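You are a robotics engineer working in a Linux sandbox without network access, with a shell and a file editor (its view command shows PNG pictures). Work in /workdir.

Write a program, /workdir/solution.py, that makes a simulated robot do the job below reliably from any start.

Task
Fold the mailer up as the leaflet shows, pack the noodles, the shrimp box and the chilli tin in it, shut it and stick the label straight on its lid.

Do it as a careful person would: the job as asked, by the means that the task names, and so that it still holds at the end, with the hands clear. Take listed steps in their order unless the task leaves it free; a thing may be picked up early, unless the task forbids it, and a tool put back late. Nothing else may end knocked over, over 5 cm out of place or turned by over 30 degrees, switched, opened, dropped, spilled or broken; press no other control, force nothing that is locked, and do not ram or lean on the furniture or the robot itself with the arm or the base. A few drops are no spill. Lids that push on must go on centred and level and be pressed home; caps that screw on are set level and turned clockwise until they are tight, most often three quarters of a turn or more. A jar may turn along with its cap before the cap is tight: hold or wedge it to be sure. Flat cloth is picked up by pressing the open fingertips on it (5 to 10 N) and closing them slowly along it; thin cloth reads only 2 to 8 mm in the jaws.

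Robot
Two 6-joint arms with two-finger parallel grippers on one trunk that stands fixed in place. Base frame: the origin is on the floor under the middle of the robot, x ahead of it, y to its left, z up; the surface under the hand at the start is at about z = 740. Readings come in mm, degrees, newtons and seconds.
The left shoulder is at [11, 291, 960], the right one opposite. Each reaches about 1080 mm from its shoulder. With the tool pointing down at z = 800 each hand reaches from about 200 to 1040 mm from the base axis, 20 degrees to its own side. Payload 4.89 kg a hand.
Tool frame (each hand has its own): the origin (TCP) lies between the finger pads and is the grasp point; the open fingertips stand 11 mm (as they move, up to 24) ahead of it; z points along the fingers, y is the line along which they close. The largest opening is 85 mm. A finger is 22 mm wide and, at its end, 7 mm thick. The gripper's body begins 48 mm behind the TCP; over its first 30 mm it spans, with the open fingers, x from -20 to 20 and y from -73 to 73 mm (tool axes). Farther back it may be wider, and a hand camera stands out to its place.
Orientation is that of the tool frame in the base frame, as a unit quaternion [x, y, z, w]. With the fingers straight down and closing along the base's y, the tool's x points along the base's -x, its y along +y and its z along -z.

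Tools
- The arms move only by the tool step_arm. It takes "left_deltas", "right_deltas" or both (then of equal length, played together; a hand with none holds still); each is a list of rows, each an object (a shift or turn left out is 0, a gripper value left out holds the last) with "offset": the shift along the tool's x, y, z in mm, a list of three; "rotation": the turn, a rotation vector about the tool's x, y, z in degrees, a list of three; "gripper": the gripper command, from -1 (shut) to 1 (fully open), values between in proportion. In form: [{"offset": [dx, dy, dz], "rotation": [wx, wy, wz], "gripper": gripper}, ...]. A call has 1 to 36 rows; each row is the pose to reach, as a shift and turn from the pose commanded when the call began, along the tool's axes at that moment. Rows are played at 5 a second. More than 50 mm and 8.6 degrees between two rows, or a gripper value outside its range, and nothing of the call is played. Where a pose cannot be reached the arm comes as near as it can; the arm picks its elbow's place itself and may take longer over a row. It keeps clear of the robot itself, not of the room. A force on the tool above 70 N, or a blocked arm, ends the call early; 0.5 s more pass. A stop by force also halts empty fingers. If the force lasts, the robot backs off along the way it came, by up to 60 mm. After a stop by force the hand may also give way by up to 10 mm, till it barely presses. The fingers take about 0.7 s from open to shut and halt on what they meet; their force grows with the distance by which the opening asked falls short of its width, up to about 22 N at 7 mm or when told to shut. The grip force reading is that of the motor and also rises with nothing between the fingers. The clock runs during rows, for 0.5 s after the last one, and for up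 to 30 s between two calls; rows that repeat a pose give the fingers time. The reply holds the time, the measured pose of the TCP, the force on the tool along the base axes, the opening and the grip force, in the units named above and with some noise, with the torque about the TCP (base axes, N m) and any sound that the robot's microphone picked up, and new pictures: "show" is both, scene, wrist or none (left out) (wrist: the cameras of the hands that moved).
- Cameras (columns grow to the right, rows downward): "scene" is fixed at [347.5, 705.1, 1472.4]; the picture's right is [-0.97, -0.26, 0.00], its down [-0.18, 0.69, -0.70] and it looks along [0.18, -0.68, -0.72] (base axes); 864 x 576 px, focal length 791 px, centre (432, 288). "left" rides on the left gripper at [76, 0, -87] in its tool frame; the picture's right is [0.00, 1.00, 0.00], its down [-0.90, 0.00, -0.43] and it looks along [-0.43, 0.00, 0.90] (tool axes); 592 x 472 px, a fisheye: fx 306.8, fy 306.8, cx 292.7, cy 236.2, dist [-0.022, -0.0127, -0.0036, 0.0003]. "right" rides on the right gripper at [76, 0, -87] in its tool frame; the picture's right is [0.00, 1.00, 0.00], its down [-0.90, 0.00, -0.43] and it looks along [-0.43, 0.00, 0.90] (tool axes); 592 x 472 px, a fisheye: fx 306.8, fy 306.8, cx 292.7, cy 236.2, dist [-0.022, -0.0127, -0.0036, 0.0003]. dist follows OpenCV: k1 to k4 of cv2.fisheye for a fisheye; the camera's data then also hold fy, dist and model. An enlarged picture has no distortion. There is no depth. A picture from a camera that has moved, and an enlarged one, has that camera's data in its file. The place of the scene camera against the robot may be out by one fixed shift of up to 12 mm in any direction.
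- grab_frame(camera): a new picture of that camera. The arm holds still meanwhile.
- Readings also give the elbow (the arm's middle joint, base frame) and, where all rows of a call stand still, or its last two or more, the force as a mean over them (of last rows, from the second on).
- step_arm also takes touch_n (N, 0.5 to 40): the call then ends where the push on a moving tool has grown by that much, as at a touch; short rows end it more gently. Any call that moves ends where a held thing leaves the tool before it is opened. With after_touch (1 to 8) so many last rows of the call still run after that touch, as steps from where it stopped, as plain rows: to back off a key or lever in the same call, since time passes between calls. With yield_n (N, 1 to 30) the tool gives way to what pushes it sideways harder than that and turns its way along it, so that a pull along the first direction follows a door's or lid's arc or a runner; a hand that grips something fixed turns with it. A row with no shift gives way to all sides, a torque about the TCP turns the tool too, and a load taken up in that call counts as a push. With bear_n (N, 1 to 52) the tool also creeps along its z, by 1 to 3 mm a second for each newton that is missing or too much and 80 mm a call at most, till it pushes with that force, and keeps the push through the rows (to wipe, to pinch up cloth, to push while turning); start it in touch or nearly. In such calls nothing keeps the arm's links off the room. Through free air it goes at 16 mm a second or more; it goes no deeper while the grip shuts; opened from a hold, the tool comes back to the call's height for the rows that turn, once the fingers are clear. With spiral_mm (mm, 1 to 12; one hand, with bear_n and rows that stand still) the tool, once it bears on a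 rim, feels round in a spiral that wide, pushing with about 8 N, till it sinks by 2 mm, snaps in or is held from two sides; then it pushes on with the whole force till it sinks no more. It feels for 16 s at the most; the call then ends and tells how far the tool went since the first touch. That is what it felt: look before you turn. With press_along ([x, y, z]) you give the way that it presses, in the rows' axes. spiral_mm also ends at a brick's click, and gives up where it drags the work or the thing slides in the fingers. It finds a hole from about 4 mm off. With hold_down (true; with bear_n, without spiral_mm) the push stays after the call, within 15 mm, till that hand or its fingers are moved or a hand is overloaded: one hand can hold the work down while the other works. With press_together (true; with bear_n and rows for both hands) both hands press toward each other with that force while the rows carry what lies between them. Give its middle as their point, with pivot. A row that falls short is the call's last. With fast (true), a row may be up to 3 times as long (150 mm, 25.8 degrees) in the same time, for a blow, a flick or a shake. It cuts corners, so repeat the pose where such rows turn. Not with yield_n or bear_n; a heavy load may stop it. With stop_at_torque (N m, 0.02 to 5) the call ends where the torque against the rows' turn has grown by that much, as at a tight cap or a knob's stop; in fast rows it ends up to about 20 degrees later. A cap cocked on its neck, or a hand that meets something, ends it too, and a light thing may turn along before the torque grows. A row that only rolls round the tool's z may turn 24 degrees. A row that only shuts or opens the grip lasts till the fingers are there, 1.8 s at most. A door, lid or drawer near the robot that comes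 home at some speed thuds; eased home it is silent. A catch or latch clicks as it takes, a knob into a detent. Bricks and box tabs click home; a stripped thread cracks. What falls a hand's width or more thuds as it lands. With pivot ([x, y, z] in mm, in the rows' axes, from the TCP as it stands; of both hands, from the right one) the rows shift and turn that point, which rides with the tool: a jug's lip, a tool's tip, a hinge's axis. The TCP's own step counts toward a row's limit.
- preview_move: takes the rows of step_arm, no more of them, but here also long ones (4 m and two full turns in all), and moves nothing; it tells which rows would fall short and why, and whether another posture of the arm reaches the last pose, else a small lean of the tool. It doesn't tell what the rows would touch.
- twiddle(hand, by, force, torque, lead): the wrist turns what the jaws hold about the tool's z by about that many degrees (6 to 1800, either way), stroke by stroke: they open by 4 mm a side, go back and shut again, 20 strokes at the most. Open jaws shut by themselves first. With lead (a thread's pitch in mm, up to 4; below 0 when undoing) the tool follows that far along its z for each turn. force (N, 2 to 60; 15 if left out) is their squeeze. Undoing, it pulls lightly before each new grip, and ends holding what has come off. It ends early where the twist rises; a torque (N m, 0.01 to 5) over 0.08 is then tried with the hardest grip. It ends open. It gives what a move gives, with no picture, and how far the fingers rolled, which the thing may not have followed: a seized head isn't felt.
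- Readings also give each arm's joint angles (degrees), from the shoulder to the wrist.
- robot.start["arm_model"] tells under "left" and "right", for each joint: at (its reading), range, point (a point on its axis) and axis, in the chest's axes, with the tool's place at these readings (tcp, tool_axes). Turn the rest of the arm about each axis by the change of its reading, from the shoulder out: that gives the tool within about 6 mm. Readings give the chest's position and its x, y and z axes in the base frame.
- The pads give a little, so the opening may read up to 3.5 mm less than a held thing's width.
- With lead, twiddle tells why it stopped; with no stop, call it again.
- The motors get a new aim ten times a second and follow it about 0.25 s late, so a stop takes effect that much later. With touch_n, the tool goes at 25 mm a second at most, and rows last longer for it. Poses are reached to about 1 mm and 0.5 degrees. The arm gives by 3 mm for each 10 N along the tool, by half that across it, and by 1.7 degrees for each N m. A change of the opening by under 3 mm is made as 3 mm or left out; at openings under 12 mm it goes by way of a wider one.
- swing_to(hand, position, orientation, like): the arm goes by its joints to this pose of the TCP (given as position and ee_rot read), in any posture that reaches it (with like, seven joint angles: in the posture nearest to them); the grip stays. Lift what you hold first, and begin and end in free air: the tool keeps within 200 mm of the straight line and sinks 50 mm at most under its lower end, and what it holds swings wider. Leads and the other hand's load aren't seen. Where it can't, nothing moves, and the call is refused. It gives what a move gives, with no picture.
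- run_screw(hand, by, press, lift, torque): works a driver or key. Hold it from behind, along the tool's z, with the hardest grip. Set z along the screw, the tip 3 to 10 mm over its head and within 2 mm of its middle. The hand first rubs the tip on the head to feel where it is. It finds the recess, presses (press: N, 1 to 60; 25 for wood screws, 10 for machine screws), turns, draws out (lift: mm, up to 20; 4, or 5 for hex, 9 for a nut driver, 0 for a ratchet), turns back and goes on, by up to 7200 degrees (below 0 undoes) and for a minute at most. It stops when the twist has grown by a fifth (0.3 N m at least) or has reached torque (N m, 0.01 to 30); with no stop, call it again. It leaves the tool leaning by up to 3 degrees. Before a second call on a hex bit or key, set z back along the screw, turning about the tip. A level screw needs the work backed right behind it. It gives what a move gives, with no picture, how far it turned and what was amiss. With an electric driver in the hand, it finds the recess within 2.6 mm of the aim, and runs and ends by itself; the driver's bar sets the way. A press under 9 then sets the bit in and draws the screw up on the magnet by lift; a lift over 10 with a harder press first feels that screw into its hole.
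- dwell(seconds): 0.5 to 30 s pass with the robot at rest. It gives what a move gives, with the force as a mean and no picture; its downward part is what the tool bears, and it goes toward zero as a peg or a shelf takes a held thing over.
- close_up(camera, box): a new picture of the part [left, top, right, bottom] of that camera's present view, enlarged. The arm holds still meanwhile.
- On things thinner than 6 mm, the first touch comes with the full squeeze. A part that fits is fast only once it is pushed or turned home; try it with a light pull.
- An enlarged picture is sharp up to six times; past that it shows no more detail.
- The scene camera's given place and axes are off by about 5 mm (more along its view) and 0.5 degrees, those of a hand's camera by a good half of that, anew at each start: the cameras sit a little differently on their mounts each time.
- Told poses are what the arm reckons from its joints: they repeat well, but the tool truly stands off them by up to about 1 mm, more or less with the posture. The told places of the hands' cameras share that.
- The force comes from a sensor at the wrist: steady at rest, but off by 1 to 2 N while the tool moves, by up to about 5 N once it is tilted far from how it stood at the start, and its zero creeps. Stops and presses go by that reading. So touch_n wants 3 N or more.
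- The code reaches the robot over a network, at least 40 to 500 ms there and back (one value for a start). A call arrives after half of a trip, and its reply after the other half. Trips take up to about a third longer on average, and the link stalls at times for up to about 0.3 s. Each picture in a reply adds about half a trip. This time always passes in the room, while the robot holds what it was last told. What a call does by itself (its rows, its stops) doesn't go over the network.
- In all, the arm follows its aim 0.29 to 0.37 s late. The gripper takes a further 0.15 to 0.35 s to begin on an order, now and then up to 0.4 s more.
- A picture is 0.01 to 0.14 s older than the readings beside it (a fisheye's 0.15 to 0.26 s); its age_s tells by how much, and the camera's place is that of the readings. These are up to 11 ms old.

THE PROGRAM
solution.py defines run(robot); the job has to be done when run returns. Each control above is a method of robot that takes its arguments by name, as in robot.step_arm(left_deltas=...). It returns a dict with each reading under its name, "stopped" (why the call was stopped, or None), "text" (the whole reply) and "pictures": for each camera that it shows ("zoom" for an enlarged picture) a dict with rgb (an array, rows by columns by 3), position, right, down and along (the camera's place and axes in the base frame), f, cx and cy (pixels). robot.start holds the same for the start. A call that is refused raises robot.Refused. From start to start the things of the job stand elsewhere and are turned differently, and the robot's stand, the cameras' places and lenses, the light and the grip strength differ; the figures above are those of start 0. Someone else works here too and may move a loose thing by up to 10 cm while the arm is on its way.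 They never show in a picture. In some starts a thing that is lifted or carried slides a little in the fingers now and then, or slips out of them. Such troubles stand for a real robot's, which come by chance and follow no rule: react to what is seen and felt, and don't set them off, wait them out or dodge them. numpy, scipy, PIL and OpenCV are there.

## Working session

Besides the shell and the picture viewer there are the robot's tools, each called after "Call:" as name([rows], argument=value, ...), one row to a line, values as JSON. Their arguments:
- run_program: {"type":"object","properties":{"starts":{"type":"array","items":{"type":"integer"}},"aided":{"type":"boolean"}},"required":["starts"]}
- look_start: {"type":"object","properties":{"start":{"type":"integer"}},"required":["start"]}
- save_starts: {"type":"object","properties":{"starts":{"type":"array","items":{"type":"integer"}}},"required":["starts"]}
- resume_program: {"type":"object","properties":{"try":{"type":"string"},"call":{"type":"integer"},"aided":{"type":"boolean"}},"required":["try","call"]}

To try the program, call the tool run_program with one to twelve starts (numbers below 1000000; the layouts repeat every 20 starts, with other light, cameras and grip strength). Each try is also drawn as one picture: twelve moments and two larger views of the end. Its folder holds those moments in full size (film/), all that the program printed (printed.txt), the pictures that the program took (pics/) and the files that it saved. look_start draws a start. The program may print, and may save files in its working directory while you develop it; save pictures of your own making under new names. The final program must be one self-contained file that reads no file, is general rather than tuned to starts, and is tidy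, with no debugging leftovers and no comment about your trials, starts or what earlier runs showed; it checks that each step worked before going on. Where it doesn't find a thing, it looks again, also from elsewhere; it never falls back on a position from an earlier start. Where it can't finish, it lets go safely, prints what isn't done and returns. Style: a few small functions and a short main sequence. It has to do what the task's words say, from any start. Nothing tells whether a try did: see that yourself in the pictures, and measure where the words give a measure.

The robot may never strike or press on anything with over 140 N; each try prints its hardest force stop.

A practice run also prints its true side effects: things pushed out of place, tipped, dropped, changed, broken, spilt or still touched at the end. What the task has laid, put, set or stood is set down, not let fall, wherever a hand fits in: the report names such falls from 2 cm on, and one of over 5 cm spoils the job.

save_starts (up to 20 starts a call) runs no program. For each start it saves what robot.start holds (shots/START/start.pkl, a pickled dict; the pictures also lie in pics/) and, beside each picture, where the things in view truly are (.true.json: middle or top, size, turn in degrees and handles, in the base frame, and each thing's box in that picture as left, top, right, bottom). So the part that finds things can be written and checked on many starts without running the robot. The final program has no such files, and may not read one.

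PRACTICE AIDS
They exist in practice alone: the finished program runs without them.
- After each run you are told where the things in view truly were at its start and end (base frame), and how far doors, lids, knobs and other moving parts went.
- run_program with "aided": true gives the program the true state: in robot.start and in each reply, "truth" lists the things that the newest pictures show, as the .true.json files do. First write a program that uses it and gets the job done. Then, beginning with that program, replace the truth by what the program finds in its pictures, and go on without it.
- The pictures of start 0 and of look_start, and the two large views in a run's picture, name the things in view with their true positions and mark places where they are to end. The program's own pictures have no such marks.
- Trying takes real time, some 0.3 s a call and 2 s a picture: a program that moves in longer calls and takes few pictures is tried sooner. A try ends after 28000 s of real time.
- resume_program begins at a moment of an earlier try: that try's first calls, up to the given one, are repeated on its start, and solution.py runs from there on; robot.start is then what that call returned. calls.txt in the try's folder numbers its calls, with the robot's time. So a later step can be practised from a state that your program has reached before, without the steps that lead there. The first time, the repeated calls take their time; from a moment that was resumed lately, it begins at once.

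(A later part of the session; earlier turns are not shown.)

```bash
cd /workdir && cat src/d_arms.py && cat src/e_look.py
```

```text
# ---------------------------------------------------------------- moving

DOWN = tilted(0, 0, -X)
CLEAR = TABLE + 325


def lean_and_heading(side, T):
    """A hand's lean, as a rotation vector, and its heading within the range of its wrist."""
    lean = np.cross(-Z, T[:3, 2])
    lean *= np.degrees(np.arctan2(np.linalg.norm(lean), -T[2, 2])) / (np.linalg.norm(lean) + 1e-9)
    dx, dy, _ = back(T, 242)[:3, 3] - [60, 420 * side, 0]
    arm = np.degrees(np.arctan2(dy, dx) + side * np.arcsin(min(1, 130 / np.hypot(dx, dy))))
    heading = yaw_of(spin(-lean) @ T[:3, :3] @ DOWN)
    return np.array([*lean, arm + (heading - arm + 180) % 360 - 180])


def flights(starts, goals):
    """Straight ways, in equally many steps, on which no wrist winds past its stop."""
    ends = {s: [np.r_[T[:3, 3], lean_and_heading(s, T)] for T in (starts[s], goals[s])] for s in goals}
    n = 1 + int(max(max(np.linalg.norm((b - a)[:3]) / 44, np.linalg.norm((b - a)[3:]) / 7.5)
                    for a, b in ends.values()))
    return {s: [pose(w[:3], spin(w[3:6]) @ spin(w[6] * Z) @ DOWN) for w in np.linspace(a, b, n + 1)[1:]]
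            for s, (a, b) in ends.items()}


def subdivided(starts, paths, step):
    """Equally long paths, cut into steps that the arms accept."""
    rows = {s: [] for s in paths}
    for ahead in zip(*paths.values()):
        legs = {s: (rows[s][-1] if rows[s] else starts[s], T) for s, T in zip(paths, ahead)}
        n = 1 + int(0.999 * max(np.max(np.divide(gap(A, B), (step, 8))) for A, B in legs.values()))
        for s, (A, B) in legs.items():
            rows[s] += [blend(A, B, (i + 1) / n) for i in range(n)]
    return rows


def deltas(start, poses, grip=None):
    jaws = {} if grip is None else {'gripper': float(grip / 42.5 - 1)}
    return [{'offset': D[:3, 3].tolist(), 'rotation': spin_of(D[:3, :3]).tolist(), **jaws}
            for D in inverse(start) @ np.array(poses)]


def raised(T, z):
    return shift(T, max(0, z - T[2, 3]) * Z)


class Arms:
    """The robot, moved by poses in the base frame."""

    def __init__(self, robot):
        self.robot, self.read = robot, dict(robot.start)
        self.goal = {side: self.at(side) for side in NAME}
        self.unsure, self.lifted, self.clicks = set(), set(), 0
        self.loads, self.mounts, self.seen = {}, {}, {}

    def call(self, control, **arguments):
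        reply = getattr(self.robot, control)(**arguments)
        self.read.update(reply)
        self.clicks += ''.join(re.findall('heard:.*', reply['text'])).count('click')
        return reply

    def get(self, side, reading):
        return np.array(self.read[f'{NAME[side]}_{reading}'])

    def at(self, side):
        return pose(self.get(side, 'position'), Rotation.from_quat(self.get(side, 'ee_rot')).as_matrix())

    def look(self, side):
        picture = self.call('grab_frame', camera=NAME[side])['pictures'][NAME[side]]
        opening = self.get(side, 'grip_width')
        finger = np.array([(x, opening / 2 + y, finger_reach(opening) + z) for x in (-13, 13)
                           for y, z in ((-2, 2), (11, 2), (-2, -60), (36, -60))])
        return View(side, picture, self.mounts, [apply(self.at(side), finger * (1, way, 1)) for way in (-1, 1)])

    def reaches(self, side, poses):
        rows = {f'{NAME[side]}_deltas': deltas(self.goal[side], poses)}
        return 'every row is in reach' in self.robot.preview_move(**rows)['text']

    def reckon(self, side):
        """Works out what a hand is told to hold, from where it is and how far it gives."""
        T, force = self.at(side), self.get(side, 'contact_force')
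        if np.linalg.norm(force) < 3:
            self.unsure.discard(side)
        else:
            T = shift(T, -0.15 * (force + T[:3, 2] * (T[:3, 2] @ force)))
        self.goal[side] = T

    def move(self, paths, step=45, grip=None, rest=0, **options):
        """Takes the hands through lists of poses. Returns whether a touch ended it."""
        paths = {s: [*path, *[path[-1]] * rest] for s, path in paths.items()}
        while all(paths.values()):
            rows = subdivided(self.goal, paths, step)
            reply = self.call('step_arm', **options, **{
                f'{NAME[s]}_deltas': deltas(self.goal[s], rows[s][:36], grip) for s in rows})
            stop, short = reply['stopped'] or '', 'out of reach' in reply['text']
            for side in rows:
                self.goal[side] = rows[side][:36][-1]
                if stop or short or 'bear_n' in options:
                    self.unsure.add(side)
                if side in self.unsure:
                    self.reckon(side)
            if 'as was asked' in stop:
                return True
            for side in self.loads:
                if 'left the tool' in stop and f'{NAME[side]} hand' in stop:
                    raise Failed(f'the {self.loads.pop(side)} slipped from the fingers')
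            if short or stop and 'left the tool' not in stop:
                raise Failed('a place is out of reach' if short else 'a hand met something')
            row = re.search(r'row (\d+)', stop)
            paths = {s: rows[s][max(1, int(row[1]) - 1) if row else 36:] for s in rows}
        return False

    def go(self, side, *poses, **options):
        return self.move({side: poses}, **options)

    def fly(self, goals, **options):
        return self.move(flights(self.goal, goals), **options)

    def travel(self, goals, z=CLEAR, **options):
        """Goes up, over everything that is lower than z, and down again."""
        up = {s: raised(self.goal[s], z) for s in goals}
        across = flights(up, {s: raised(T, z) for s, T in goals.items()})
        self.move({s: [up[s], *across[s], T] for s, T in goals.items()}, **options)

    def grip(self, side, opening, rest=2):
        self.go(side, self.goal[side], grip=opening, rest=rest)
        return self.get(side, 'grip_width')

    def rise(self, side, height):
        self.go(side, shift(self.goal[side], height * Z))

    def press(self, paths, newtons, **options):
        """Bears down with a force while the hands follow their paths."""
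        down = self.goal[min(paths)][:3, :3].T @ -Z
        self.move(paths, bear_n=newtons, press_along=down.tolist(), **options)

    def bear(self, side, newtons, rest=8, **options):
        self.press({side: [self.goal[side]]}, newtons, rest=rest, **options)

    def hold_down(self, side, T, newtons, above=18):
        """Lowers a hand onto what it meets at about this pose, and keeps that pressed down."""
        self.go(side, shift(T, above * Z))
        if not self.go(side, shift(T, -4 * Z), touch_n=4, step=3):
            raise Failed('there is nothing under the fingers')
        self.bear(side, newtons, hold_down=True)

    def pinch(self, side, T):
        """Slides the open fingers over a card and shuts them on it."""
        self.go(side, T, step=25)
        if not 1.5 < self.grip(side, 0, 3) < 5:
            raise Failed('the card is not between the fingers')
        self.loads[side] = 'card'

    def let_go(self, side, opening=30):
        self.loads.pop(side, None)
        self.grip(side, opening)
        self.go(side, back(self.goal[side], 70))
# ---------------------------------------------------------------- looking around

def watch_pose(box, side):
    return pose((box['x'], box['y'] + side * 170, TABLE + 370), tilted(0, side * 10, side * Y))


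def stand_by(arms, box, *sides):
    arms.travel({side: watch_pose(box, side) for side in sides})


def inspect(arms, box, sides):
    """Looks at the mailer, and notes its place and how far the folds under way have come."""
    views = [arms.look(side) for side in sides]
    spread = {name: 3 for name in ('back wall', 'front wall') if name in box} | dict.fromkeys(box.aims, 10)
    guesses = [box | {name: aim + lack * (box.get(name, 0) - aim) for name, aim in box.aims.items()}
               for lack in ((0, 1, 0.5) if box.aims else (0,))]
    box.update(fit_mailer(views, guesses, spread))
    box.aims = {}
    return frame_of(box)


def side_of(name):
    return LEFT if name == 'label' else RIGHT


def spot(name, view):
    return spot_label(view) if name == 'label' else spot_good(name, view)


def find(arms, name, views=()):
    """Finds a thing in pictures at hand, or else by looking over its side of the table."""
    side = side_of(name)
    places = [pose((x, side * y, CLEAR), DOWN) for x, y in ((380, 380), (520, 230), (640, 400), (380, 150))]
    for view in [*(v for v in views if v.side == side), *places]:
        if not isinstance(view, View):
            arms.travel({side: view})
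            view = arms.look(side)
        thing = spot(name, view)
        if thing:
            arms.seen[name] = thing
            return thing
    raise Failed(f'the {name} cannot be found')


def look_closely(arms, name, viewpoint, opening):
    """Goes to a viewpoint beside a thing, follows the thing if it has been moved, and returns its frame."""
    for _ in range(3):
        before = thing_frame(arms.seen[name])
        arms.travel({side_of(name): viewpoint(*before[:2, 3])}, grip=opening)
        now = thing_frame(find(arms, name, [arms.look(side_of(name))]))
        if gap(before, now)[0] < 20:
            break
    return now


def survey(arms, box):
    """Finds the flat blank, and on it how the cameras sit on their mounts.

    Returns where the table begins, and the range of y that is free between the goods and the feeder."""
    play = {(side, i): spread for side in NAME for i, spread in enumerate((3, 3, 4, 0.3, 0.3, 0.3))}
    arms.mounts.clear()
    arms.travel({side: pose((480, side * 170, TABLE + 370), DOWN) for side in NAME})
    far = [arms.look(side) for side in NAME]
    blank = fit_mailer(far, [{'x': 500, 'y': 0, 'yaw': 0}], play)
    stand_by(arms, blank, LEFT, RIGHT)
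    near = [arms.look(side) for side in NAME]
    blank = fit_mailer(far + near, [blank], play)
    arms.mounts.update({key: blank.pop(key) for key in play})
    box.update(blank)
    feeder = apply(thing_frame(find(arms, 'label', far)), [(-14, -59, 0), (97, -59, 0)])
    goods = max(find(arms, name, far)['y'] for name in GOODS)
    stand_by(arms, box, LEFT, RIGHT)
    return table_edge(near, box['x'] - 50), goods + 82, feeder[:, 1].min()
```

```bash
cd /workdir && cat src/a_geometry.py && cat src/b_mailer.py && cat src/c_sight.py
```

```text
"""Fold a mailer, pack three goods in it, shut it and label it.

Lengths are in mm and angles in degrees. The mailer's own frame lies on the table under the
middle of its base, with u toward the lid, v to the left and h up.
"""
import re
from contextlib import suppress
from functools import partial
from itertools import product

import cv2
import numpy as np
from scipy.optimize import least_squares
from scipy.spatial.transform import Rotation

X, Y, Z = np.eye(3)
LEFT, RIGHT = 1, -1
NAME = {LEFT: 'left', RIGHT: 'right'}
TABLE = 740.0


class Failed(Exception):
    """A step did not work."""


# ---------------------------------------------------------------- geometry

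def unit(v):
    v = np.asarray(v, float)
    return v / np.linalg.norm(v)


def spin(vector):
    """The rotation matrix of a rotation vector in degrees."""
    return cv2.Rodrigues(np.radians(np.asarray(vector, float)))[0]


def spin_of(R):
    return Rotation.from_matrix(R).as_rotvec(degrees=True)


def pose(p=(0, 0, 0), R=np.eye(3)):
    T = np.eye(4)
    T[:3, :3], T[:3, 3] = R, p
    return T


def level(x, y, z, yaw):
    return pose((x, y, z), spin(yaw * Z))


def yaw_of(T):
    return np.degrees(np.arctan2(T[1, 0], T[0, 0]))


def inverse(T):
    return pose(-T[:3, 3] @ T[:3, :3], T[:3, :3].T)


def apply(T, points):
    return np.asarray(points, float) @ T[:3, :3].T + T[:3, 3]


def shift(T, d):
    return pose(T[:3, 3] + d, T[:3, :3])


def back(T, d):
    """A hand's pose drawn back along its fingers."""
    return shift(T, -d * T[:3, 2])


def about(point, vector):
    R = spin(vector)
    return pose(point - R @ point, R)


def blend(A, B, s):
    turn = spin(s * spin_of(A[:3, :3].T @ B[:3, :3]))
    return pose(A[:3, 3] + s * (B[:3, 3] - A[:3, 3]), A[:3, :3] @ turn)


def gap(A, B):
    """Distance and angle between two poses."""
    return np.linalg.norm(A[:3, 3] - B[:3, 3]), np.linalg.norm(spin_of(A[:3, :3].T @ B[:3, :3]))


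def pointing(fingers, camera):
    """A hand's orientation from the way of its fingers and the side that its camera is on."""
    z = unit(fingers)
    x = unit(camera - z * (camera @ z))
    return np.column_stack([x, np.cross(z, x), z])


def tilted(du, dv, camera):
    """A hand that points down, its wrist leaning by these angles toward u and v."""
    return pointing([-np.tan(np.radians(du)), -np.tan(np.radians(dv)), -1], camera)


def finger_reach(opening):
    return np.interp(opening, [20, 40, 60, 85], [24, 23, 19, 11])


def tips_at(point, R, opening=0):
    """The pose of a hand whose fingertips are centred on a point."""
    return pose(np.asarray(point, float) - finger_reach(opening) * R[:, 2], R)


# ---------------------------------------------------------------- the mailer

def mirrored(points):
    return points + [(u, -v) for u, v in reversed(points)]


def cut_blank():
    """Each panel's parent, a point of its crease, the way out from there, and its outline."""
    panels = {
        'base': (None, (0, 0), (1, 0), mirrored([(-61.3, 98.2), (61.3, 98.2)])),
        'front wall': ('base', (-61.3, 0), (-1, 0),
                       mirrored([(-61.3, 95), (-134.5, 95), (-134.5, 11), (-127, 8), (-124, 3)])),
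        'back wall': ('base', (61.3, 0), (1, 0), mirrored([(61.3, 95), (134.5, 95)])),
        'lid': ('back wall', (134.5, 0), (1, 0), mirrored([(134.5, 87), (254.5, 87)])),
        'flap': ('lid', (254.5, 0), (1, 0),
                 mirrored([(254.5, 83), (300, 83), (312, 79), (319, 70), (321.5, 60)])),
    }
    ear = [(65, 95), (64.5, 150), (67.5, 152.7), (116.8, 152.7), (130.3, 128), (132.8, 95)]
    wing = [(139, 87), (140.5, 100), (147, 115), (158, 127), (173, 140), (189, 151.4), (225.6, 151.4), (248.8, 87)]
    for s, side in NAME.items():
        for name, parent, v, outline in (
                ('front ear', 'front wall', 95, [(-u, v) for u, v in ear]),
                ('back ear', 'back wall', 95, ear),
                ('wing', 'lid', 87, wing),
                ('outer wall', 'base', 98.2, [(-63, 98.2), (-63, 171.3), (63, 171.3), (63, 98.2)]),
                ('wall top', f'{side} outer wall', 171.3,
                 [(-59.5, 171.3), (-59.5, 178.3), (59.5, 178.3), (59.5, 171.3)]),
                ('inner wall', f'{side} wall top', 178.3,
                 [(-59, 178.3), (-55.5, 250), (55.5, 250), (59, 178.3)])):
            panels[f'{side} {name}'] = (parent, (0, s * v), (0, s), [(u, s * v) for u, v in outline])
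    return panels


PANELS = cut_blank()


class Mailer(dict):
    """The mailer's place and the angles of its folds. Its aims are those of the folds under way."""
    aims = {}


def placed(name, folds):
    """Carries a panel from the flat blank, with z = 0 in mid card, to the mailer's frame."""
    parent, crease, out, _ = PANELS[name]
    if parent is None:
        return pose(1.5 * Z)
    axis = np.array([out[1], -out[0], 0])
    return placed(parent, folds) @ about(np.array([*crease, 0]), folds.get(name, 0) * axis)


def frame_of(state):
    return level(state['x'], state['y'], TABLE, state['yaw'])


def tipped(angle):
    """Tips the mailer back about the crease of its back wall."""
    return about(61.3 * X, angle * Y)


def rim_of(outline, pitch=5):
    """Points along an outline and, for each, the way out of it."""
    corners = np.array(outline, float)
    sense = np.sign(cv2.contourArea(np.float32(corners), oriented=True))
    points, outward = [], []
    for a, b in zip(corners, np.roll(corners, -1, 0)):
        n = max(1, round(np.linalg.norm(b - a) / pitch))
        points += [[*(a + (b - a) * (i + 0.5) / n), 0] for i in range(n)]
        outward += [sense * np.cross(unit([*(b - a), 0]), Z)] * n
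    return np.array(points), np.array(outward)


RIMS = {name: rim_of(panel[3]) for name, panel in PANELS.items()}


# ---------------------------------------------------------------- seeing

WOOD = np.array([215, 175, 125])


def wide_areas(mask):
    """A mask without its thin and small parts."""
    thick = cv2.morphologyEx(np.uint8(mask), cv2.MORPH_OPEN, np.ones((5, 5)))
    _, blobs, stats, _ = cv2.connectedComponentsWithStats(thick)
    return np.float32((blobs > 0) & (stats[blobs, cv2.CC_STAT_AREA] > 3000))


class View:
    """A picture from a hand's camera, with the error of its mount and the corners of the fingers in front of it."""

    def __init__(self, side, picture, mounts, fingers=()):
        self.side, self.lens, self.mounts = side, picture, mounts
        axes = np.column_stack([picture[k] for k in ('right', 'down', 'along')])
        self.told = pose(picture['position'], axes)
        self.rgb = cv2.GaussianBlur(np.float32(picture['rgb']), (0, 0), 0.7)
        r, g, b = cv2.split(self.rgb)
        self.tint = g - r
        self.green = np.float32((g - np.maximum(r, b)) / (g + 10) > 0.1)
        warm, vivid = (r > 1.06 * g) & (g > 1.12 * b) & (r > 60), (r - b) / (r + 1)
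        self.wood = wide_areas(warm & (vivid > 0.65 * np.median(np.append(vivid[warm], 0))))
        self.balanced = self.rgb * np.float32(WOOD / np.median([WOOD, *self.rgb[self.wood > 0][::20]], 0))
        for finger, mask in product(fingers, (self.green, self.wood)):
            cv2.fillConvexPoly(mask, cv2.convexHull(np.int32(self.project(finger))), 0)

    def camera(self, state=()):
        errors = {**self.mounts, **dict(state)}
        error = [errors.get((self.side, i), 0) for i in range(6)]
        return self.told @ pose(error[:3], spin(error[3:]))

    def project(self, points, state=()):
        p, lens = apply(inverse(self.camera(state)), points), self.lens
        radius = np.hypot(p[..., 0], p[..., 1]) + 1e-9
        angle = np.minimum(np.arctan2(radius, p[..., 2]), 1.35)
        scale = angle * np.polyval([*lens['dist'][::-1], 1], angle ** 2) / radius
        return p[..., :2] * scale[..., None] * [lens['f'], lens['fy']] + [lens['cx'], lens['cy']]

    def flattened(self, image, xs, ys, z):
        """An image of this view laid onto a level plane: rows along x, columns along y."""
        return sample(image, self.project(np.stack(np.meshgrid(xs, ys, [z], indexing='ij'), -1)[:, :, 0]))


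def sample(image, pixels):
    pixels = np.float32(pixels)
    return cv2.remap(image, pixels[..., 0], pixels[..., 1], cv2.INTER_LINEAR)


def match_rim(view, state, carry, rim, outward, span, strength):
    """Pairs the points of a rim with the best edge within span pixels across it."""
    at, beyond, along = (view.project(apply(carry(state), rim + d), state)
                         for d in (0, outward, np.cross(outward, Z)))
    normal = (along - at) @ [[0, 1], [-1, 0]]
    normal *= (np.sign(np.sum(normal * (beyond - at), 1)) / np.linalg.norm(normal, axis=1))[:, None]
    steps = np.arange(-span - 0.5, span + 0.6, 0.5)
    edge, allowed = strength(lambda d: at[:, None] + (steps[:, None] + d) * normal[:, None])
    before, here, after = edge[:, :-2], edge[:, 1:-1], edge[:, 2:]
    peaks = allowed[:, 1:-1] & (here >= before) & (here > after) & (here > 0)
    best = np.arange(len(rim)), np.argmax(peaks * here / (span + np.abs(steps[1:-1])), 1)
    bend = np.maximum(2 * here - before - after, 1e-6)
    offset = steps[1:-1][best[1]] + 0.25 * ((after - before) / bend)[best]
    found = peaks.any(1)
    return view, carry, rim[found], (at + offset[:, None] * normal)[found], normal[found]


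def refine(views, state, spread, matcher, spans):
    """Fits the named parts of a state, each within about its spread, to the edges in the views.

    Returns the new state and how far, in pixels, each edge that was found misses it."""
    keys, sigma = list(spread), np.array(list(spread.values()), float)
    start = np.array([state.get(k, 0) for k in keys], float)

    def state_at(x):
        return {**state, **dict(zip(keys, start + x * sigma))}

    def misses(x, matches):
        trial = state_at(x)
        return np.concatenate([0.7 * x] + [
            np.sum((view.project(apply(carry(trial), rim), trial) - seen) * normal, 1)
            for view, carry, rim, seen, normal in matches if len(rim)])

    x = np.zeros(len(keys))
    for span in spans:
        matches = [m for view in views for m in matcher(view, state_at(x), span)]
        x = least_squares(misses, x, args=(matches,), loss='cauchy', f_scale=span / 3, max_nfev=8).x
    return state_at(x), np.abs(misses(x, matches)[len(keys):])


def panel_pose(name, state):
    return frame_of(state) @ tipped(state.get('tip', 0)) @ placed(name, state)


def silhouette(view, state):
    mask = np.zeros(view.green.shape, np.float32)
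    for name, (rim, _) in RIMS.items():
        outline = view.project(apply(panel_pose(name, state), rim), state)
        cv2.fillPoly(mask, [np.int32(np.round(outline * 16))], 1, shift=4)
    return mask


def mailer_edges(view, state, span):
    """Matches the mailer's silhouette to places where green card borders on the table."""
    covered = silhouette(view, state)

    def strength(across):
        free = sample(covered, across(3).mean(1, keepdims=True)) < 0.5
        allowed = free & (sample(view.green, across(-2.5)) > 0.5) & (sample(view.wood, across(2.5)) > 0.5)
        return sample(view.tint, across(-0.5)) - sample(view.tint, across(0.5)), allowed

    for name, (rim, outward) in RIMS.items():
        carry = partial(panel_pose, name)
        face = np.sign(apply(inverse(carry(state)), view.camera(state)[:3, 3])[2])
        yield match_rim(view, state, carry, rim + 1.5 * face * Z, outward, span, strength)


def cover_green(views, state, spread):
    """Moves the named parts of a state until the silhouette covers green and leaves the wood."""
    def merit(trial):
        strain = sum(((trial.get(k, 0) - state.get(k, 0)) / s) ** 2 for k, s in spread.items())
        return sum(np.vdot(silhouette(v, trial), v.green - v.wood) for v in views) - 20 * strain

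    best, top = state, merit(state)
    for stride in (2, 1, 0.5, 0.25, 0.1):
        for _ in range(12):
            before = best
            for key, way in product(spread, (stride, -stride)):
                trial = {**best, key: best.get(key, 0) + way * spread[key]}
                value = merit(trial)
                if value > top:
                    best, top = trial, value
            if best is before:
                break
    return best


def misfit(views, state):
    """The share of the silhouette on which the pictures clearly disagree with a state."""
    wrong, area, near = 0, 1, np.ones((5, 5))
    for view in views:
        covered = silhouette(view, state)
        _, blobs = cv2.connectedComponents(np.uint8(view.green))
        card = view.green * np.isin(blobs, blobs[covered * view.green > 0])
        wrong += np.sum(cv2.erode(covered, near) * view.wood + (1 - cv2.dilate(covered, near)) * card)
        area += np.sum(covered * (view.green + view.wood))
    return wrong / area if area > 2000 else 1


def fit_mailer(views, guesses, spread):
    """The state of the mailer that the views show. It may have been moved since it was last seen."""
    near, wide = {'x': 8, 'y': 8, 'yaw': 3, **spread}, {'x': 60, 'y': 60, 'yaw': 15}
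    rough = {k: v for k, v in near.items() if isinstance(k, str)}
    searches = (0, {}), (0, rough), (0, rough | wide), (35, rough | wide), (-35, rough | wide)
    fits = []
    for (turn, free), guess in product(searches, guesses):
        guess = cover_green(views, guess | {'yaw': guess['yaw'] + turn}, free)
        fit, _ = refine(views, guess, near, mailer_edges, (10, 5, 3, 2))
        fits.append((misfit(views, fit), fit))
        if fits[-1][0] < 0.015:
            break
    wrong, fit = min(fits, key=lambda pair: pair[0])
    if wrong > 0.06:
        raise Failed('the mailer is not seen in the shape that it should have')
    return fit


def table_edge(views, beyond):
    """How far ahead the table begins, which is short of this x."""
    xs, ys, votes = np.arange(180, int(beyond)), np.arange(-300, 400, 5), 0
    for view in views:
        floor = np.float32(view.rgb.max(2) > 12) - view.wood - view.green
        before, after = (cv2.blur(view.flattened(image, xs + d, ys, TABLE), (1, 15))
                         for image, d in ((floor, -8), (view.wood, 7)))
        votes = votes + np.sum(np.clip(before + after - 1, 0, 1), 1)
    if votes.max() < 25:
        raise Failed("the table's edge is not seen")
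    return xs[np.argmax(votes)]


# The goods: their size along u, v and h, the range of their hue and its least saturation.
GOODS = {
    'noodles': ((50, 120, 17), (300, 363), 0.1),
    'shrimp box': ((50, 85, 16), (15, 58), 0.46),
    'chilli tin': ((54, 54, 16), (350, 375), 0.2),
}
BOARD, FEEDER = TABLE + 10, TABLE + 75
LABEL_RIM = rim_of(mirrored([(-46, 46), (46, 46)]))


def thing_frame(thing):
    return level(thing['x'], thing['y'], thing['z'], thing['yaw'])


def search(view, z, yaws, layers, near=None):
    """Slides stencils over images that are laid flat at height z; yields the best places in turn.

    A layer is an image, the region (a function of u and v) in which it counts, and its weight."""
    xs, ys = np.arange(290, 1000, 3), np.arange(-700, 700, 3)
    x, y = np.mgrid[-90:91:3, -90:91:3]
    flat, merit = [view.flattened(np.float32(image), xs, ys, z) for image, _, _ in layers], []
    for yaw in yaws:
        u, v, _ = np.moveaxis(np.stack([x, y, 0 * x], -1) @ spin(yaw * Z), -1, 0)
        merit.append(sum(weight * cv2.filter2D(image, -1, region(u, v) / region(u, v).sum())
                         for image, (_, region, weight) in zip(flat, layers)))
    merit = np.array(merit)
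    if near:
        merit[:, np.hypot(xs[:, None] - near['x'], ys - near['y']) > 70] = -np.inf
    for _ in range(12):
        k, i, j = np.unravel_index(np.argmax(merit), merit.shape)
        yield {'x': xs[i], 'y': ys[j], 'z': z, 'yaw': yaws[k], 'merit': merit[k, i, j]}
        merit[:, np.hypot(xs[:, None] - xs[i], ys - ys[j]) < 90] = -np.inf


def spot_good(name, view, floor=BOARD, tray=None):
    """Finds one of the goods by its colour, or None. In a tray, where there is no wood, it may look paler."""
    (depth, width, height), (low, high), pale = GOODS[name]
    hue, vivid, light = cv2.split(cv2.cvtColor(view.balanced / 255, cv2.COLOR_RGB2HSV))
    own = np.clip((vivid - pale * (0.3 if tray else 1)) / 0.12, 0, 1)
    own *= ((hue - low) % 360 < high - low) & (light > 0.25)
    striped = name == 'noodles'

    def out(u, v):
        return np.hypot(u, v) - 27 if depth == width else np.maximum(abs(u) - depth / 2, abs(v) - width / 2)

    def coloured(u, v):
        return (out(u, v) < 0) & (abs(v) >= 53 * striped)

    yaws = [0] if depth == width else range(-90, 90, 4)
    layers = [(own, coloured, 1), (own, lambda u, v: abs(out(u, v) - 9) < 6, -1)]
    thing = next(search(view, floor + height * (1 if striped else 0.6), yaws, layers, tray))
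    return thing | {'z': floor} if thing['merit'] > 0.55 else None


def label_edges(view, label, span):
    """Matches the label's rim to places where white borders on something darker."""
    white = view.rgb.min(2)

    def strength(across):
        edge = sample(white, across(-0.7)) - sample(white, across(0.7))
        return edge, edge > 8

    def carry(state):
        return thing_frame(state) @ pose(R=(1 + state.get('bloom', 0)) * np.eye(3))

    yield match_rim(view, label, carry, *LABEL_RIM, span, strength)


def settle_label(view, label):
    """The exact place of the label, if it lies about where it is expected, else None."""
    spread = {'x': 8, 'y': 8, 'yaw': 6, 'bloom': 0.02}
    fit, misses = refine([view], label, spread, label_edges, (10, 5, 2.5))
    return fit if np.sum(misses < 1) > 0.75 * len(LABEL_RIM[0]) and abs(fit['bloom']) < 0.08 else None


def spot_label(view):
    """Finds the white label that juts out from its dark feeder, or None."""
    def out(u, v):
        return np.maximum(abs(u), abs(v)) - 46

    white = np.where(view.rgb.max(2) > 12, view.rgb.min(2), 128)
    layers = [(white, lambda u, v: abs(out(u, v) + 4) < 4, 1), (white, lambda u, v: abs(out(u, v) - 4) < 4, -1)]
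    for guess in search(view, FEEDER, range(-42, 43, 6), layers):
        label = guess['merit'] > 45 and settle_label(view, guess)
        if label:
            return label
    return None
```

```bash
cd /workdir && cat src/f_tray.py && cat src/z_dev.py && cat build.py
```

```text
# ---------------------------------------------------------------- folding the tray

def behind(name, folds, spot, R, edge=None, clear=0):
    """The pose of a shut hand, turned as R, whose tips lie behind a spot of a panel.

    Where the fingers point away from the panel, they reach round the given point of its edge."""
    P = placed(name, folds)
    normal, fingers, point = P[:3, 2], R[:, 2], apply(P, [*spot, -1.5])
    if edge is not None and fingers @ normal < 0:
        corner = apply(P, [*edge, -1.5])
        along = unit(np.cross(normal, point - corner))
        inward = unit(fingers - (fingers @ along) * along)
        point, normal = corner + np.linalg.norm(point - corner) * inward, np.cross(inward, along)
    x, y, z = np.abs(normal @ R)
    return tips_at(point - (max(11 * x + 6.5 * y, 7 * x + 12.5 * y - 7 * z) + clear) * normal, R)


def hold_mailer(arms, box, side, spot, R, opening, newtons):
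    """Holds the mailer down at a spot, while the other hand watches where it really is."""
    tips = tips_at(spot, R, opening)
    arms.travel({side: frame_of(box) @ shift(tips, 70 * Z)}, grip=opening)
    arms.hold_down(side, inspect(arms, box, [-side]) @ tips, newtons)


def slide_blank(arms, box, x, y):
    """Drags the flat blank, under both hands, to a place where it lies square."""
    tips = {side: tips_at((0, side * 135, 3), tilted(0, side * 10, side * Y)) for side in NAME}
    arms.travel({side: frame_of(box) @ shift(T, 130 * Z) for side, T in tips.items()}, grip=0)
    B, goal = inspect(arms, box, NAME), level(x, y, TABLE, 0)
    for side, T in tips.items():
        arms.hold_down(side, B @ T, 10)
    for _ in range(6):
        way = [blend(B, goal, share) @ inverse(B) for share in np.linspace(0, 1, 5)]
        arms.press({side: [T @ arms.goal[side] for T in way] for side in NAME}, 10, step=8)
        B = inspect(arms, box, NAME)
        if abs(box['x'] - x) < 4 and abs(box['y'] - y) < 8 and abs(box['yaw']) < 2.5:
            return stand_by(arms, box, LEFT, RIGHT)
    raise Failed('the blank does not slide to its place')


def fold_front(arms, box, edge, y):
    """Lets the front wall jut over the table's edge, and folds it from below, well past upright."""
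    flat = box.get('front wall', 0) < 30
    if flat:
        slide_blank(arms, box, edge + 110, y)
    hold_mailer(arms, box, LEFT, (22, 30, 8), tilted(28, 0, X), 85, 35)
    if flat and not 100 < box['x'] - edge < 117:
        raise Failed('the blank has left the edge')

    def pushed(angle):
        return frame_of(box) @ behind('front wall', {'front wall': angle}, (-118, -30), tilted(-18, 0, X),
                                      (-134.5, -30))

    start = 0 if flat else box['front wall'] - 15
    arms.travel({RIGHT: shift(pushed(start), (-8, 0, 30))}, z=TABLE + 120, grip=0)
    if arms.go(RIGHT, shift(pushed(start), (-8, 0, -3)), step=4, touch_n=8):
        raise Failed('the fingers do not get under the front wall')
    box.aims = {'front wall': 83, 'left front ear': -28, 'right front ear': -28}
    arms.go(RIGHT, *map(pushed, np.linspace(start, 130, 23)))
    for _ in range(3):
        jammed = arms.go(RIGHT, *map(pushed, range(135, 164, 4)), step=2, touch_n=24, rest=3)
        arms.go(RIGHT, pushed(130))
        if not jammed:
            break
    arms.go(RIGHT, *map(pushed, range(120, 59, -10)))
    stand_by(arms, box, LEFT, RIGHT)
    inspect(arms, box, NAME)
    if box['front wall'] < 70:
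        raise Failed('the front wall does not stay up')


def front_grip(side, angle, tilt=30):
    """A hand that pinches the front wall from above, on its own side, and leans with it by 15 degrees at most."""
    P = placed('front wall', {'front wall': max(angle, 75)})
    R = pointing(spin(-side * tilt * P[:3, 2]) @ P[:3, 0], side * Y)
    return tips_at(apply(P, [-107, side * 45, 0]) - max(0, 75 - angle) * X, R)


def kink_back(arms, box, x):
    """Lifts the base against the back wall, so that the lid will stand off the table, and sets it down at x."""
    hold_mailer(arms, box, LEFT, (100, 30, 5), tilted(18, 18, X + Y), 0, 20)
    grip, crease = front_grip(RIGHT, box['front wall'], 0), -61.3 * X

    def lifted(angle):
        return frame_of(box) @ shift(grip, apply(tipped(angle), crease) - crease)

    arms.travel({RIGHT: back(lifted(0), 70)}, grip=36)
    arms.pinch(RIGHT, lifted(0))
    box.aims = {'tip': 14, 'back wall': 14, 'front wall': 76}
    arms.go(RIGHT, *map(lifted, np.linspace(5, 44, 9)), rest=4)
    arms.go(RIGHT, *map(lifted, (38, 34, 30, 26)))
    arms.rise(LEFT, 120)
    arms.go(RIGHT, *map(lifted, range(25, -1, -5)))
    box['x'] = x
    arms.go(RIGHT, lifted(0), step=15, rest=2)
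    arms.let_go(RIGHT)
    stand_by(arms, box, LEFT, RIGHT)
    inspect(arms, box, NAME)


def fold_back(arms, box, x):
    """Raises the lid from its side, then presses the back wall well past upright."""
    if box.get('back wall', 0) < 8:
        kink_back(arms, box, x)
    hold_mailer(arms, box, RIGHT, (0, -215, 3), tilted(0, -8, -Y), 85, 25)
    box['tip'], box.aims = 0, {'back wall': box['back wall']}
    B = inspect(arms, box, [LEFT])
    if box['back wall'] < 8:
        raise Failed('the lid still lies flat')

    def pushed(angle, u=117, v=-10, du=26, dv=26):
        return B @ behind('flap', {'back wall': angle}, (u, v), tilted(du, dv, -Y), (u, 83))

    stages = [(angle, 285, np.interp(angle, [10, 22, 65, 100], [65, 35, 35, 65]), 0, 55)
              for angle in np.linspace(box['back wall'] - 4, 100, 19)]
    for goal in ((125, 285, 50, 26, 26), (132, 117, -10, 26, 26)):
        stages += list(np.linspace(stages[-1], goal, 8)[1:])
    arms.travel({LEFT: shift(pushed(*stages[0]), 50 * B[:3, 1] + 10 * Z)}, grip=0)
    arms.go(LEFT, pushed(*stages[0]), step=20)
    box.aims = {'back wall': 88, 'front wall': 80, 'left back ear': -19, 'right back ear': -19}
    arms.go(LEFT, *(pushed(*stage) for stage in stages))
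    arms.go(LEFT, *map(pushed, range(134, 165, 3)))
    arms.call('dwell', seconds=4)
    arms.go(LEFT, *(pushed(t, du=np.interp(t, [110, 150], [52, 26]), dv=np.interp(t, [110, 150], [33, 26]))
                    for t in range(150, 79, -5)))
    arms.go(LEFT, B @ tips_at((135, 40, 100), tilted(20, 26, -Y)), B @ tips_at((110, 230, 160), tilted(0, 10, -Y)))
    stand_by(arms, box, LEFT, RIGHT)
    inspect(arms, box, NAME)
    if box['back wall'] < 78:
        raise Failed('the back wall does not stay up')


def lead_mailer(arms, box, side, x, y):
    """Takes the mailer by its front wall, holds that upright, and slides it to a place."""
    B = frame_of(box)
    arms.travel({side: back(B @ front_grip(side, box['front wall']), 70)}, grip=36)
    arms.pinch(side, inspect(arms, box, [-side]) @ front_grip(side, box['front wall']))
    arms.go(side, level(x, y, TABLE - 1, 0) @ front_grip(side, 88), step=20)
    box.update({'x': x, 'y': y, 'yaw': 0, 'front wall': 88})


def fold_ear(arms, box, side, end):
    """Pushes an ear round until it all but lies on its wall; it springs back to a right angle."""
    name, B = f"{NAME[side]} {'back' if end > 0 else 'front'} ear", frame_of(box)

    def pushed(angle, clear=0):
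        if end > 0:
            du, dv = np.interp(angle, [0, 20, 70], [12, 8, -20]), np.interp(angle, [55, 100, 130], [52, 20, 8])
        else:
            du, dv = np.interp(angle, [0, 90, 160], [-14, 0, 12]), np.interp(angle, [90, 130], [15, 5])
        folds = {**box, name: angle, 'back wall': box['back wall'] - np.interp(angle, [90, 160], [2, 8])}
        return B @ behind(name, folds, (end * 87, side * 137), tilted(du, side * dv, -X), clear=clear)

    start = pushed(box[name] - 4, 8)
    arms.travel({side: shift(back(start, 90), 30 * Z)}, z=TABLE + 120, grip=0)
    arms.go(side, back(start, 60), start, step=30)
    box.aims = {name: 88}
    arms.go(side, *map(pushed, np.linspace(box[name] - 4, 168, 21)), rest=2)
    arms.go(side, *(pushed(angle, (168 - angle) / 10) for angle in range(153, 104, -15)))
    arms.rise(side, 90)
    box.update(box.aims)


def side_folds(side, outer, inner=0):
    """The folds of a side, of which the inner wall is rolled over by this angle."""
    return {f'{NAME[side]} {panel}': angle
            for panel, angle in (('outer wall', outer), ('wall top', inner / 2), ('inner wall', inner / 2))}


def is_locked(box, side):
    return box.get(f'{NAME[side]} inner wall') == 90


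def under_side(side, angle, tip=0, clear=0):
    """A shut hand under a side that is raised by an angle, while the mailer is tipped back."""
    R = tipped(-tip)[:3, :3] @ tilted(0, side * np.interp(angle, [60, 90], [42, 30]), -X)
    u, v = np.interp(angle, [15, 80], [-36, -10]), np.interp(angle, [0, 60], [220, 226])
    return tipped(tip) @ behind(f'{NAME[side]} inner wall', side_folds(side, angle), (u, side * v), R,
                                (u, side * 251), clear)


def raise_side(arms, B, side):
    """The holding hand tips the mailer, so that the other gets under a side and can raise it."""
    grip, start = inverse(B) @ arms.goal[-side], B @ under_side(side, 0, 30, 5)
    arms.fly({side: shift(back(start, 45), 60 * Z)})
    arms.go(-side, *(B @ tipped(tip) @ grip for tip in range(5, 31, 5)))
    if arms.go(side, back(start, 45), start, step=5, touch_n=15):
        raise Failed(f'something is in the way beside the {NAME[side]} wall')
    shares = np.linspace(0, 1, 9)[1:]
    arms.move({-side: [B @ tipped(30 - 30 * s) @ grip for s in shares],
               side: [B @ under_side(side, 21 * s, 30 - 30 * s) for s in shares]})
    arms.go(side, *(B @ under_side(side, angle) for angle in np.linspace(21, 80, 10)))


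def nudge_lid(arms, B, side):
    """Pushes the lid upright by its wing, so that the back ear lies level beside the raised side."""
    def pushed(angle, v=138):
        return B @ behind(f'{NAME[side]} wing', {'back wall': angle}, (205, side * v), tilted(10, side * 50, -X))

    below = B @ under_side(side, 28, 0, 12)
    arms.go(side, *(B @ under_side(side, angle) for angle in (90, 75, 60, 45)), below, back(below, 75),
            pushed(58, 250), pushed(58), *map(pushed, (66, 71, 77, 82, 88, 93, 85, 77)), pushed(77, 250),
            back(below, 75), below, *(B @ under_side(side, angle) for angle in np.linspace(35, 80, 7)))


def roll_side(arms, B, side):
    """Rolls the inner wall over the ears with the open hand, and presses its tabs into their slots."""
    def rolled(angle):
        R = tilted(np.interp(angle, [30, 135], [0, -30]), side * np.interp(angle, [0, 60], [20, 0]), -X)
        P = placed(f'{NAME[side]} inner wall', side_folds(side, 90, angle))
        point = apply(P, [np.interp(angle, [30, 135], [-5, 5]), side * 230, -1.5])
        corners = np.array([[x, -side * y, 11] for x in (-11, 11) for y in (42.5, 49.5)]) @ R.T
        return B @ pose(point - corners[np.argmax(corners @ P[:3, 2])] * [0, 1, 1] - 11 * R[0, 2] * X, R)

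    def astride(v, h):
        return B @ tips_at((22, side * v, h), tilted(-30, 0, -X))

    clicks = arms.clicks
    arms.go(side, rolled(45), step=15)
    arms.grip(side, 85, 1)
    arms.go(side, *map(rolled, range(60, 136, 15)), astride(94.7, 28))
    arms.go(-side, shift(B @ about(-61.3 * X, 4 * Y) @ inverse(B) @ arms.goal[-side], -Z))
    for newtons in (45, 52, 52, 52):
        arms.go(side, astride(94.7, 20))
        arms.grip(side, 26, 1)
        arms.go(side, *(astride(v, h) for v, h in ((99, 24), (102, 28), (105, 32), (105, 35))), step=3, rest=1)
        arms.go(side, astride(95, 35), grip=0, rest=3)
        arms.grip(side, 24, 1)
        arms.go(side, astride(95, 23), rest=1)
        arms.grip(side, 0, 3)
        arms.bear(side, newtons, 10)
        arms.bear(side, newtons, 14, grip=13)
        arms.go(side, shift(arms.at(side), Z), grip=40, rest=2)
        if arms.clicks > clicks:
            return arms.rise(side, 80)
    raise Failed(f'the {NAME[side]} tabs do not click in')


def fold_side(arms, box, side, x, y):
    """Turns in the ears of one side and locks its double wall over them."""
    if is_locked(box, side):
        return
    lead_mailer(arms, box, -side, x, y)
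    stand_by(arms, box, side)
    B = inspect(arms, box, [side])
    for end in (1, -1):
        fold_ear(arms, box, side, end)
    box.aims = side_folds(side, 45)
    raise_side(arms, B, side)
    if not is_locked(box, -side):
        nudge_lid(arms, B, side)
    roll_side(arms, B, side)
    box.update(side_folds(side, 90, 180))
    box.aims = {'back wall': 89, 'front wall': 90}
    arms.let_go(-side)
    stand_by(arms, box, LEFT, RIGHT)
    inspect(arms, box, NAME)
# ================================================================ development only
import time, traceback
np.set_printoptions(precision=1, suppress=True, linewidth=200)
TRUTH, CALLS = {}, [0]
import builtins
def print(*a):
    line = ' '.join(map(str, a)); open('log.txt', 'a').write(line + '\n')
    if LOUD or line.startswith(('Trouble', 'GAVE', 'end ', 'RESULT')): builtins.print(*((CALLS[0], STEP[0]) if not LOUD else ()), line)
LOUD, STEP = False, ['']
_call, _inspect, _attempt, _spot, _misfit = Arms.call, inspect, attempt, spot, misfit

def call(self, control, **a):
    r = _call(self, control, **a); CALLS[0] += 1
    for t in r.get('truth') or []: TRUTH[t['name']] = t
    if r['stopped'] and 'as was asked' not in r['stopped']: print('    stop', CALLS[0], r['stopped'][:100])
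    for l in r['text'].split('\n'):
        if 'out of reach' in l or 'heard' in l: print('    ', CALLS[0], l[:200])
    return r
Arms.call = call

def reaches(self, side, poses):
    text = self.robot.preview_move(**{f'{NAME[side]}_deltas': deltas(self.goal[side], poses)})['text']; CALLS[0] += 1
    print('    preview', text[:300].replace('\n', ' | '))
    return REACH(text)
REACH = lambda text: 'every row is in reach' in text
Arms.reaches = reaches

def tname(n): return 'mailer ' + {'flap': 'tuck flap'}.get(n, n.replace('wing', 'lid wing'))
def abbr(k): return ''.join(w[0] for w in k.split()).upper() if ' ' in k else k
LAST = [0]
def misfit(v, s):
    LAST.append(_misfit(v, s)); STATES.append(s)
    return LAST[-1]
STATES = []

def inspect(arms, box, sides):
    expected = dict(box.aims)
    TRUTH.clear(); LAST.clear(); STATES.clear(); t0 = time.process_time()
    try: B = _inspect(arms, box, sides)
    except Failed:
        print('    misfit', CALLS[0], np.round(LAST, 3).tolist(), {abbr(k): round(x) for k, x in STATES[np.argmin(LAST)].items() if isinstance(k, str)}); raise
    m = TRUTH.get('mailer')
    err = np.array([box['x'] - m['centre'][0], box['y'] - m['centre'][1], (box['yaw'] - m['yaw']) % 180 - 90]) if m else ''
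    print('  see', CALLS[0], np.array([box[k] for k in ('x', 'y', 'yaw')]), 'err', err, f'mf {min(LAST):.3f}/{len(LAST)} {time.process_time() - t0:.1f}s',
          *(f"{abbr(k)}={box[k]:.0f}/{TRUTH.get(tname(k), {}).get('now', '?')}" for k in dict(expected)))
    return B

def spot(name, view):
    r = _spot(name, view); t = TRUTH.get(name)
    print('  spot', CALLS[0], name, r and np.array([r['x'], r['y'], r['z'], r['yaw'], r['merit']]), r and t and np.array([r['x'] - t['centre'][0], r['y'] - t['centre'][1], (r['yaw'] - t['yaw'] + 45) % 90 - 45]))
    return r

_fit = fit_mailer
def fit_mailer(views, guesses, spread):
    if not spread: LAST.clear(); STATES.clear()
    r = _fit(views, guesses, spread)
    if not spread and len(guesses) > 1: print('  lidcheck', np.round(LAST, 3), r.get('lid'), TRUTH.get('mailer lid', {}).get('now'))
    return r

def show(arms, box, tag, *keys, cams=('scene',)):
    TRUTH.clear()
    for c in cams: arms.call('grab_frame', camera=c)
    B = frame_of(box)
    print('  ', tag, *(x for s in NAME for x in (NAME[s][0], apply(inverse(B) @ arms.at(s), [0, 0, 24]), arms.get(s, 'contact_force'))),
          f"g={arms.get(1, 'grip_width'):.0f},{arms.get(-1, 'grip_width'):.0f}", *(f"{abbr(n[7:])}={t['now']}" for n, t in sorted(TRUTH.items()) if 'now' in t and abs(t['now']) > 4 and (not keys or any(k in n for k in keys))))

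def attempt(arms, box, step, *a):
    STEP[0] = step.__name__ + str(a[:1])
    print(f"== {step.__name__} {a and np.array(a)} call {CALLS[0]} t {arms.read.get('t')}")
    r = _attempt(arms, box, step, *a) if RETRY else step(arms, box, *a)
    if r: STATE['plan'] = [float(x) for x in r]; print('  plan', np.array(r), 'mounts', np.array([[arms.mounts[s, i] for i in range(6)] for s in NAME]).round(1).tolist())
    STATE.update(seen={n: {k: float(x) for k, x in t.items()} for n, t in arms.seen.items()}, box={k: float(x) for k, x in box.items()}, mounts={k: float(x) for k, x in arms.mounts.items()})
    open('states.txt', 'a').write(repr((CALLS[0], step.__name__, STATE)) + '\n')
    return r

STATE = {}
def run(robot):
    if RESUME:
        CALLS[0] = RESUME[0] + 1; STATE.update(RESUME[2]); robot.start.update(robot.dwell(seconds=0.5))
    arms, box = Arms(robot), Mailer(STATE.get('box', {}))
    arms.mounts.update(STATE.get('mounts', {})); arms.seen.update(STATE.get('seen', {}))
    if RESUME:
        arms.unsure.update(NAME); [arms.reckon(s) for s in NAME]
    try:
        steps = list(plan(*(STATE.get('plan') or attempt(arms, box, survey))).values())
        for i in STEPS: attempt(arms, box, *steps[i])
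        EXTRA(arms, box)
        if 13 in STEPS:
            for c in ('scene', 'left', 'right'): arms.call('grab_frame', camera=c)
            if 'label' in TRUTH and 'mailer lid' in TRUTH:
                a, b = (np.array(TRUTH[f'mailer {s} wall top']['centre']) for s in ('left', 'right'))
                yaw = np.degrees(np.arctan2(b[0] - a[0], a[1] - b[1])); M = inverse(level(*(a + b)[:2] / 2, TABLE, yaw))
                print('RESULT label', apply(M, TRUTH['label']['centre']), round(TRUTH['label']['yaw'] + 90 - yaw, 1), 'lid', TRUTH['mailer lid']['now'])
    except (Failed, robot.Refused) as trouble:
        print('GAVE UP', trouble, [f'{f.name}:{f.lineno}' for f in traceback.extract_tb(trouble.__traceback__)[3:]])
    print('end call', CALLS[0], 't', arms.read.get('t'))
RETRY = True
EXTRA = lambda arms, box: None
"build.py final | build.py STEPS [run_dir call] : STEPS is a python expression"
import sys,glob,os
src='\n\n'.join(open(f).read() for f in sorted(glob.glob('/workdir/src/[a-y]_*.py')))
if sys.argv[1]!='final':
    res=None
    if len(sys.argv)>3:
        res=[r for r in map(eval,open(glob.glob(f'/workdir/runs/{sys.argv[2]}*/states.txt')[0])) if r[0]<=int(sys.argv[3])][-1]; res=(int(sys.argv[3]),*res[1:])
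    src+='\n\n'+open('/workdir/src/z_dev.py').read()+f'\nSTEPS = {list(eval(sys.argv[1]))}\nRESUME = {res!r}\n'
    if os.path.exists('/workdir/src/zz_extra.py'): src+=open('/workdir/src/zz_extra.py').read()
compile(src,'solution.py','exec'); open('/workdir/solution.py','w').write(src); print(len(src.split('\n')),'lines')
```

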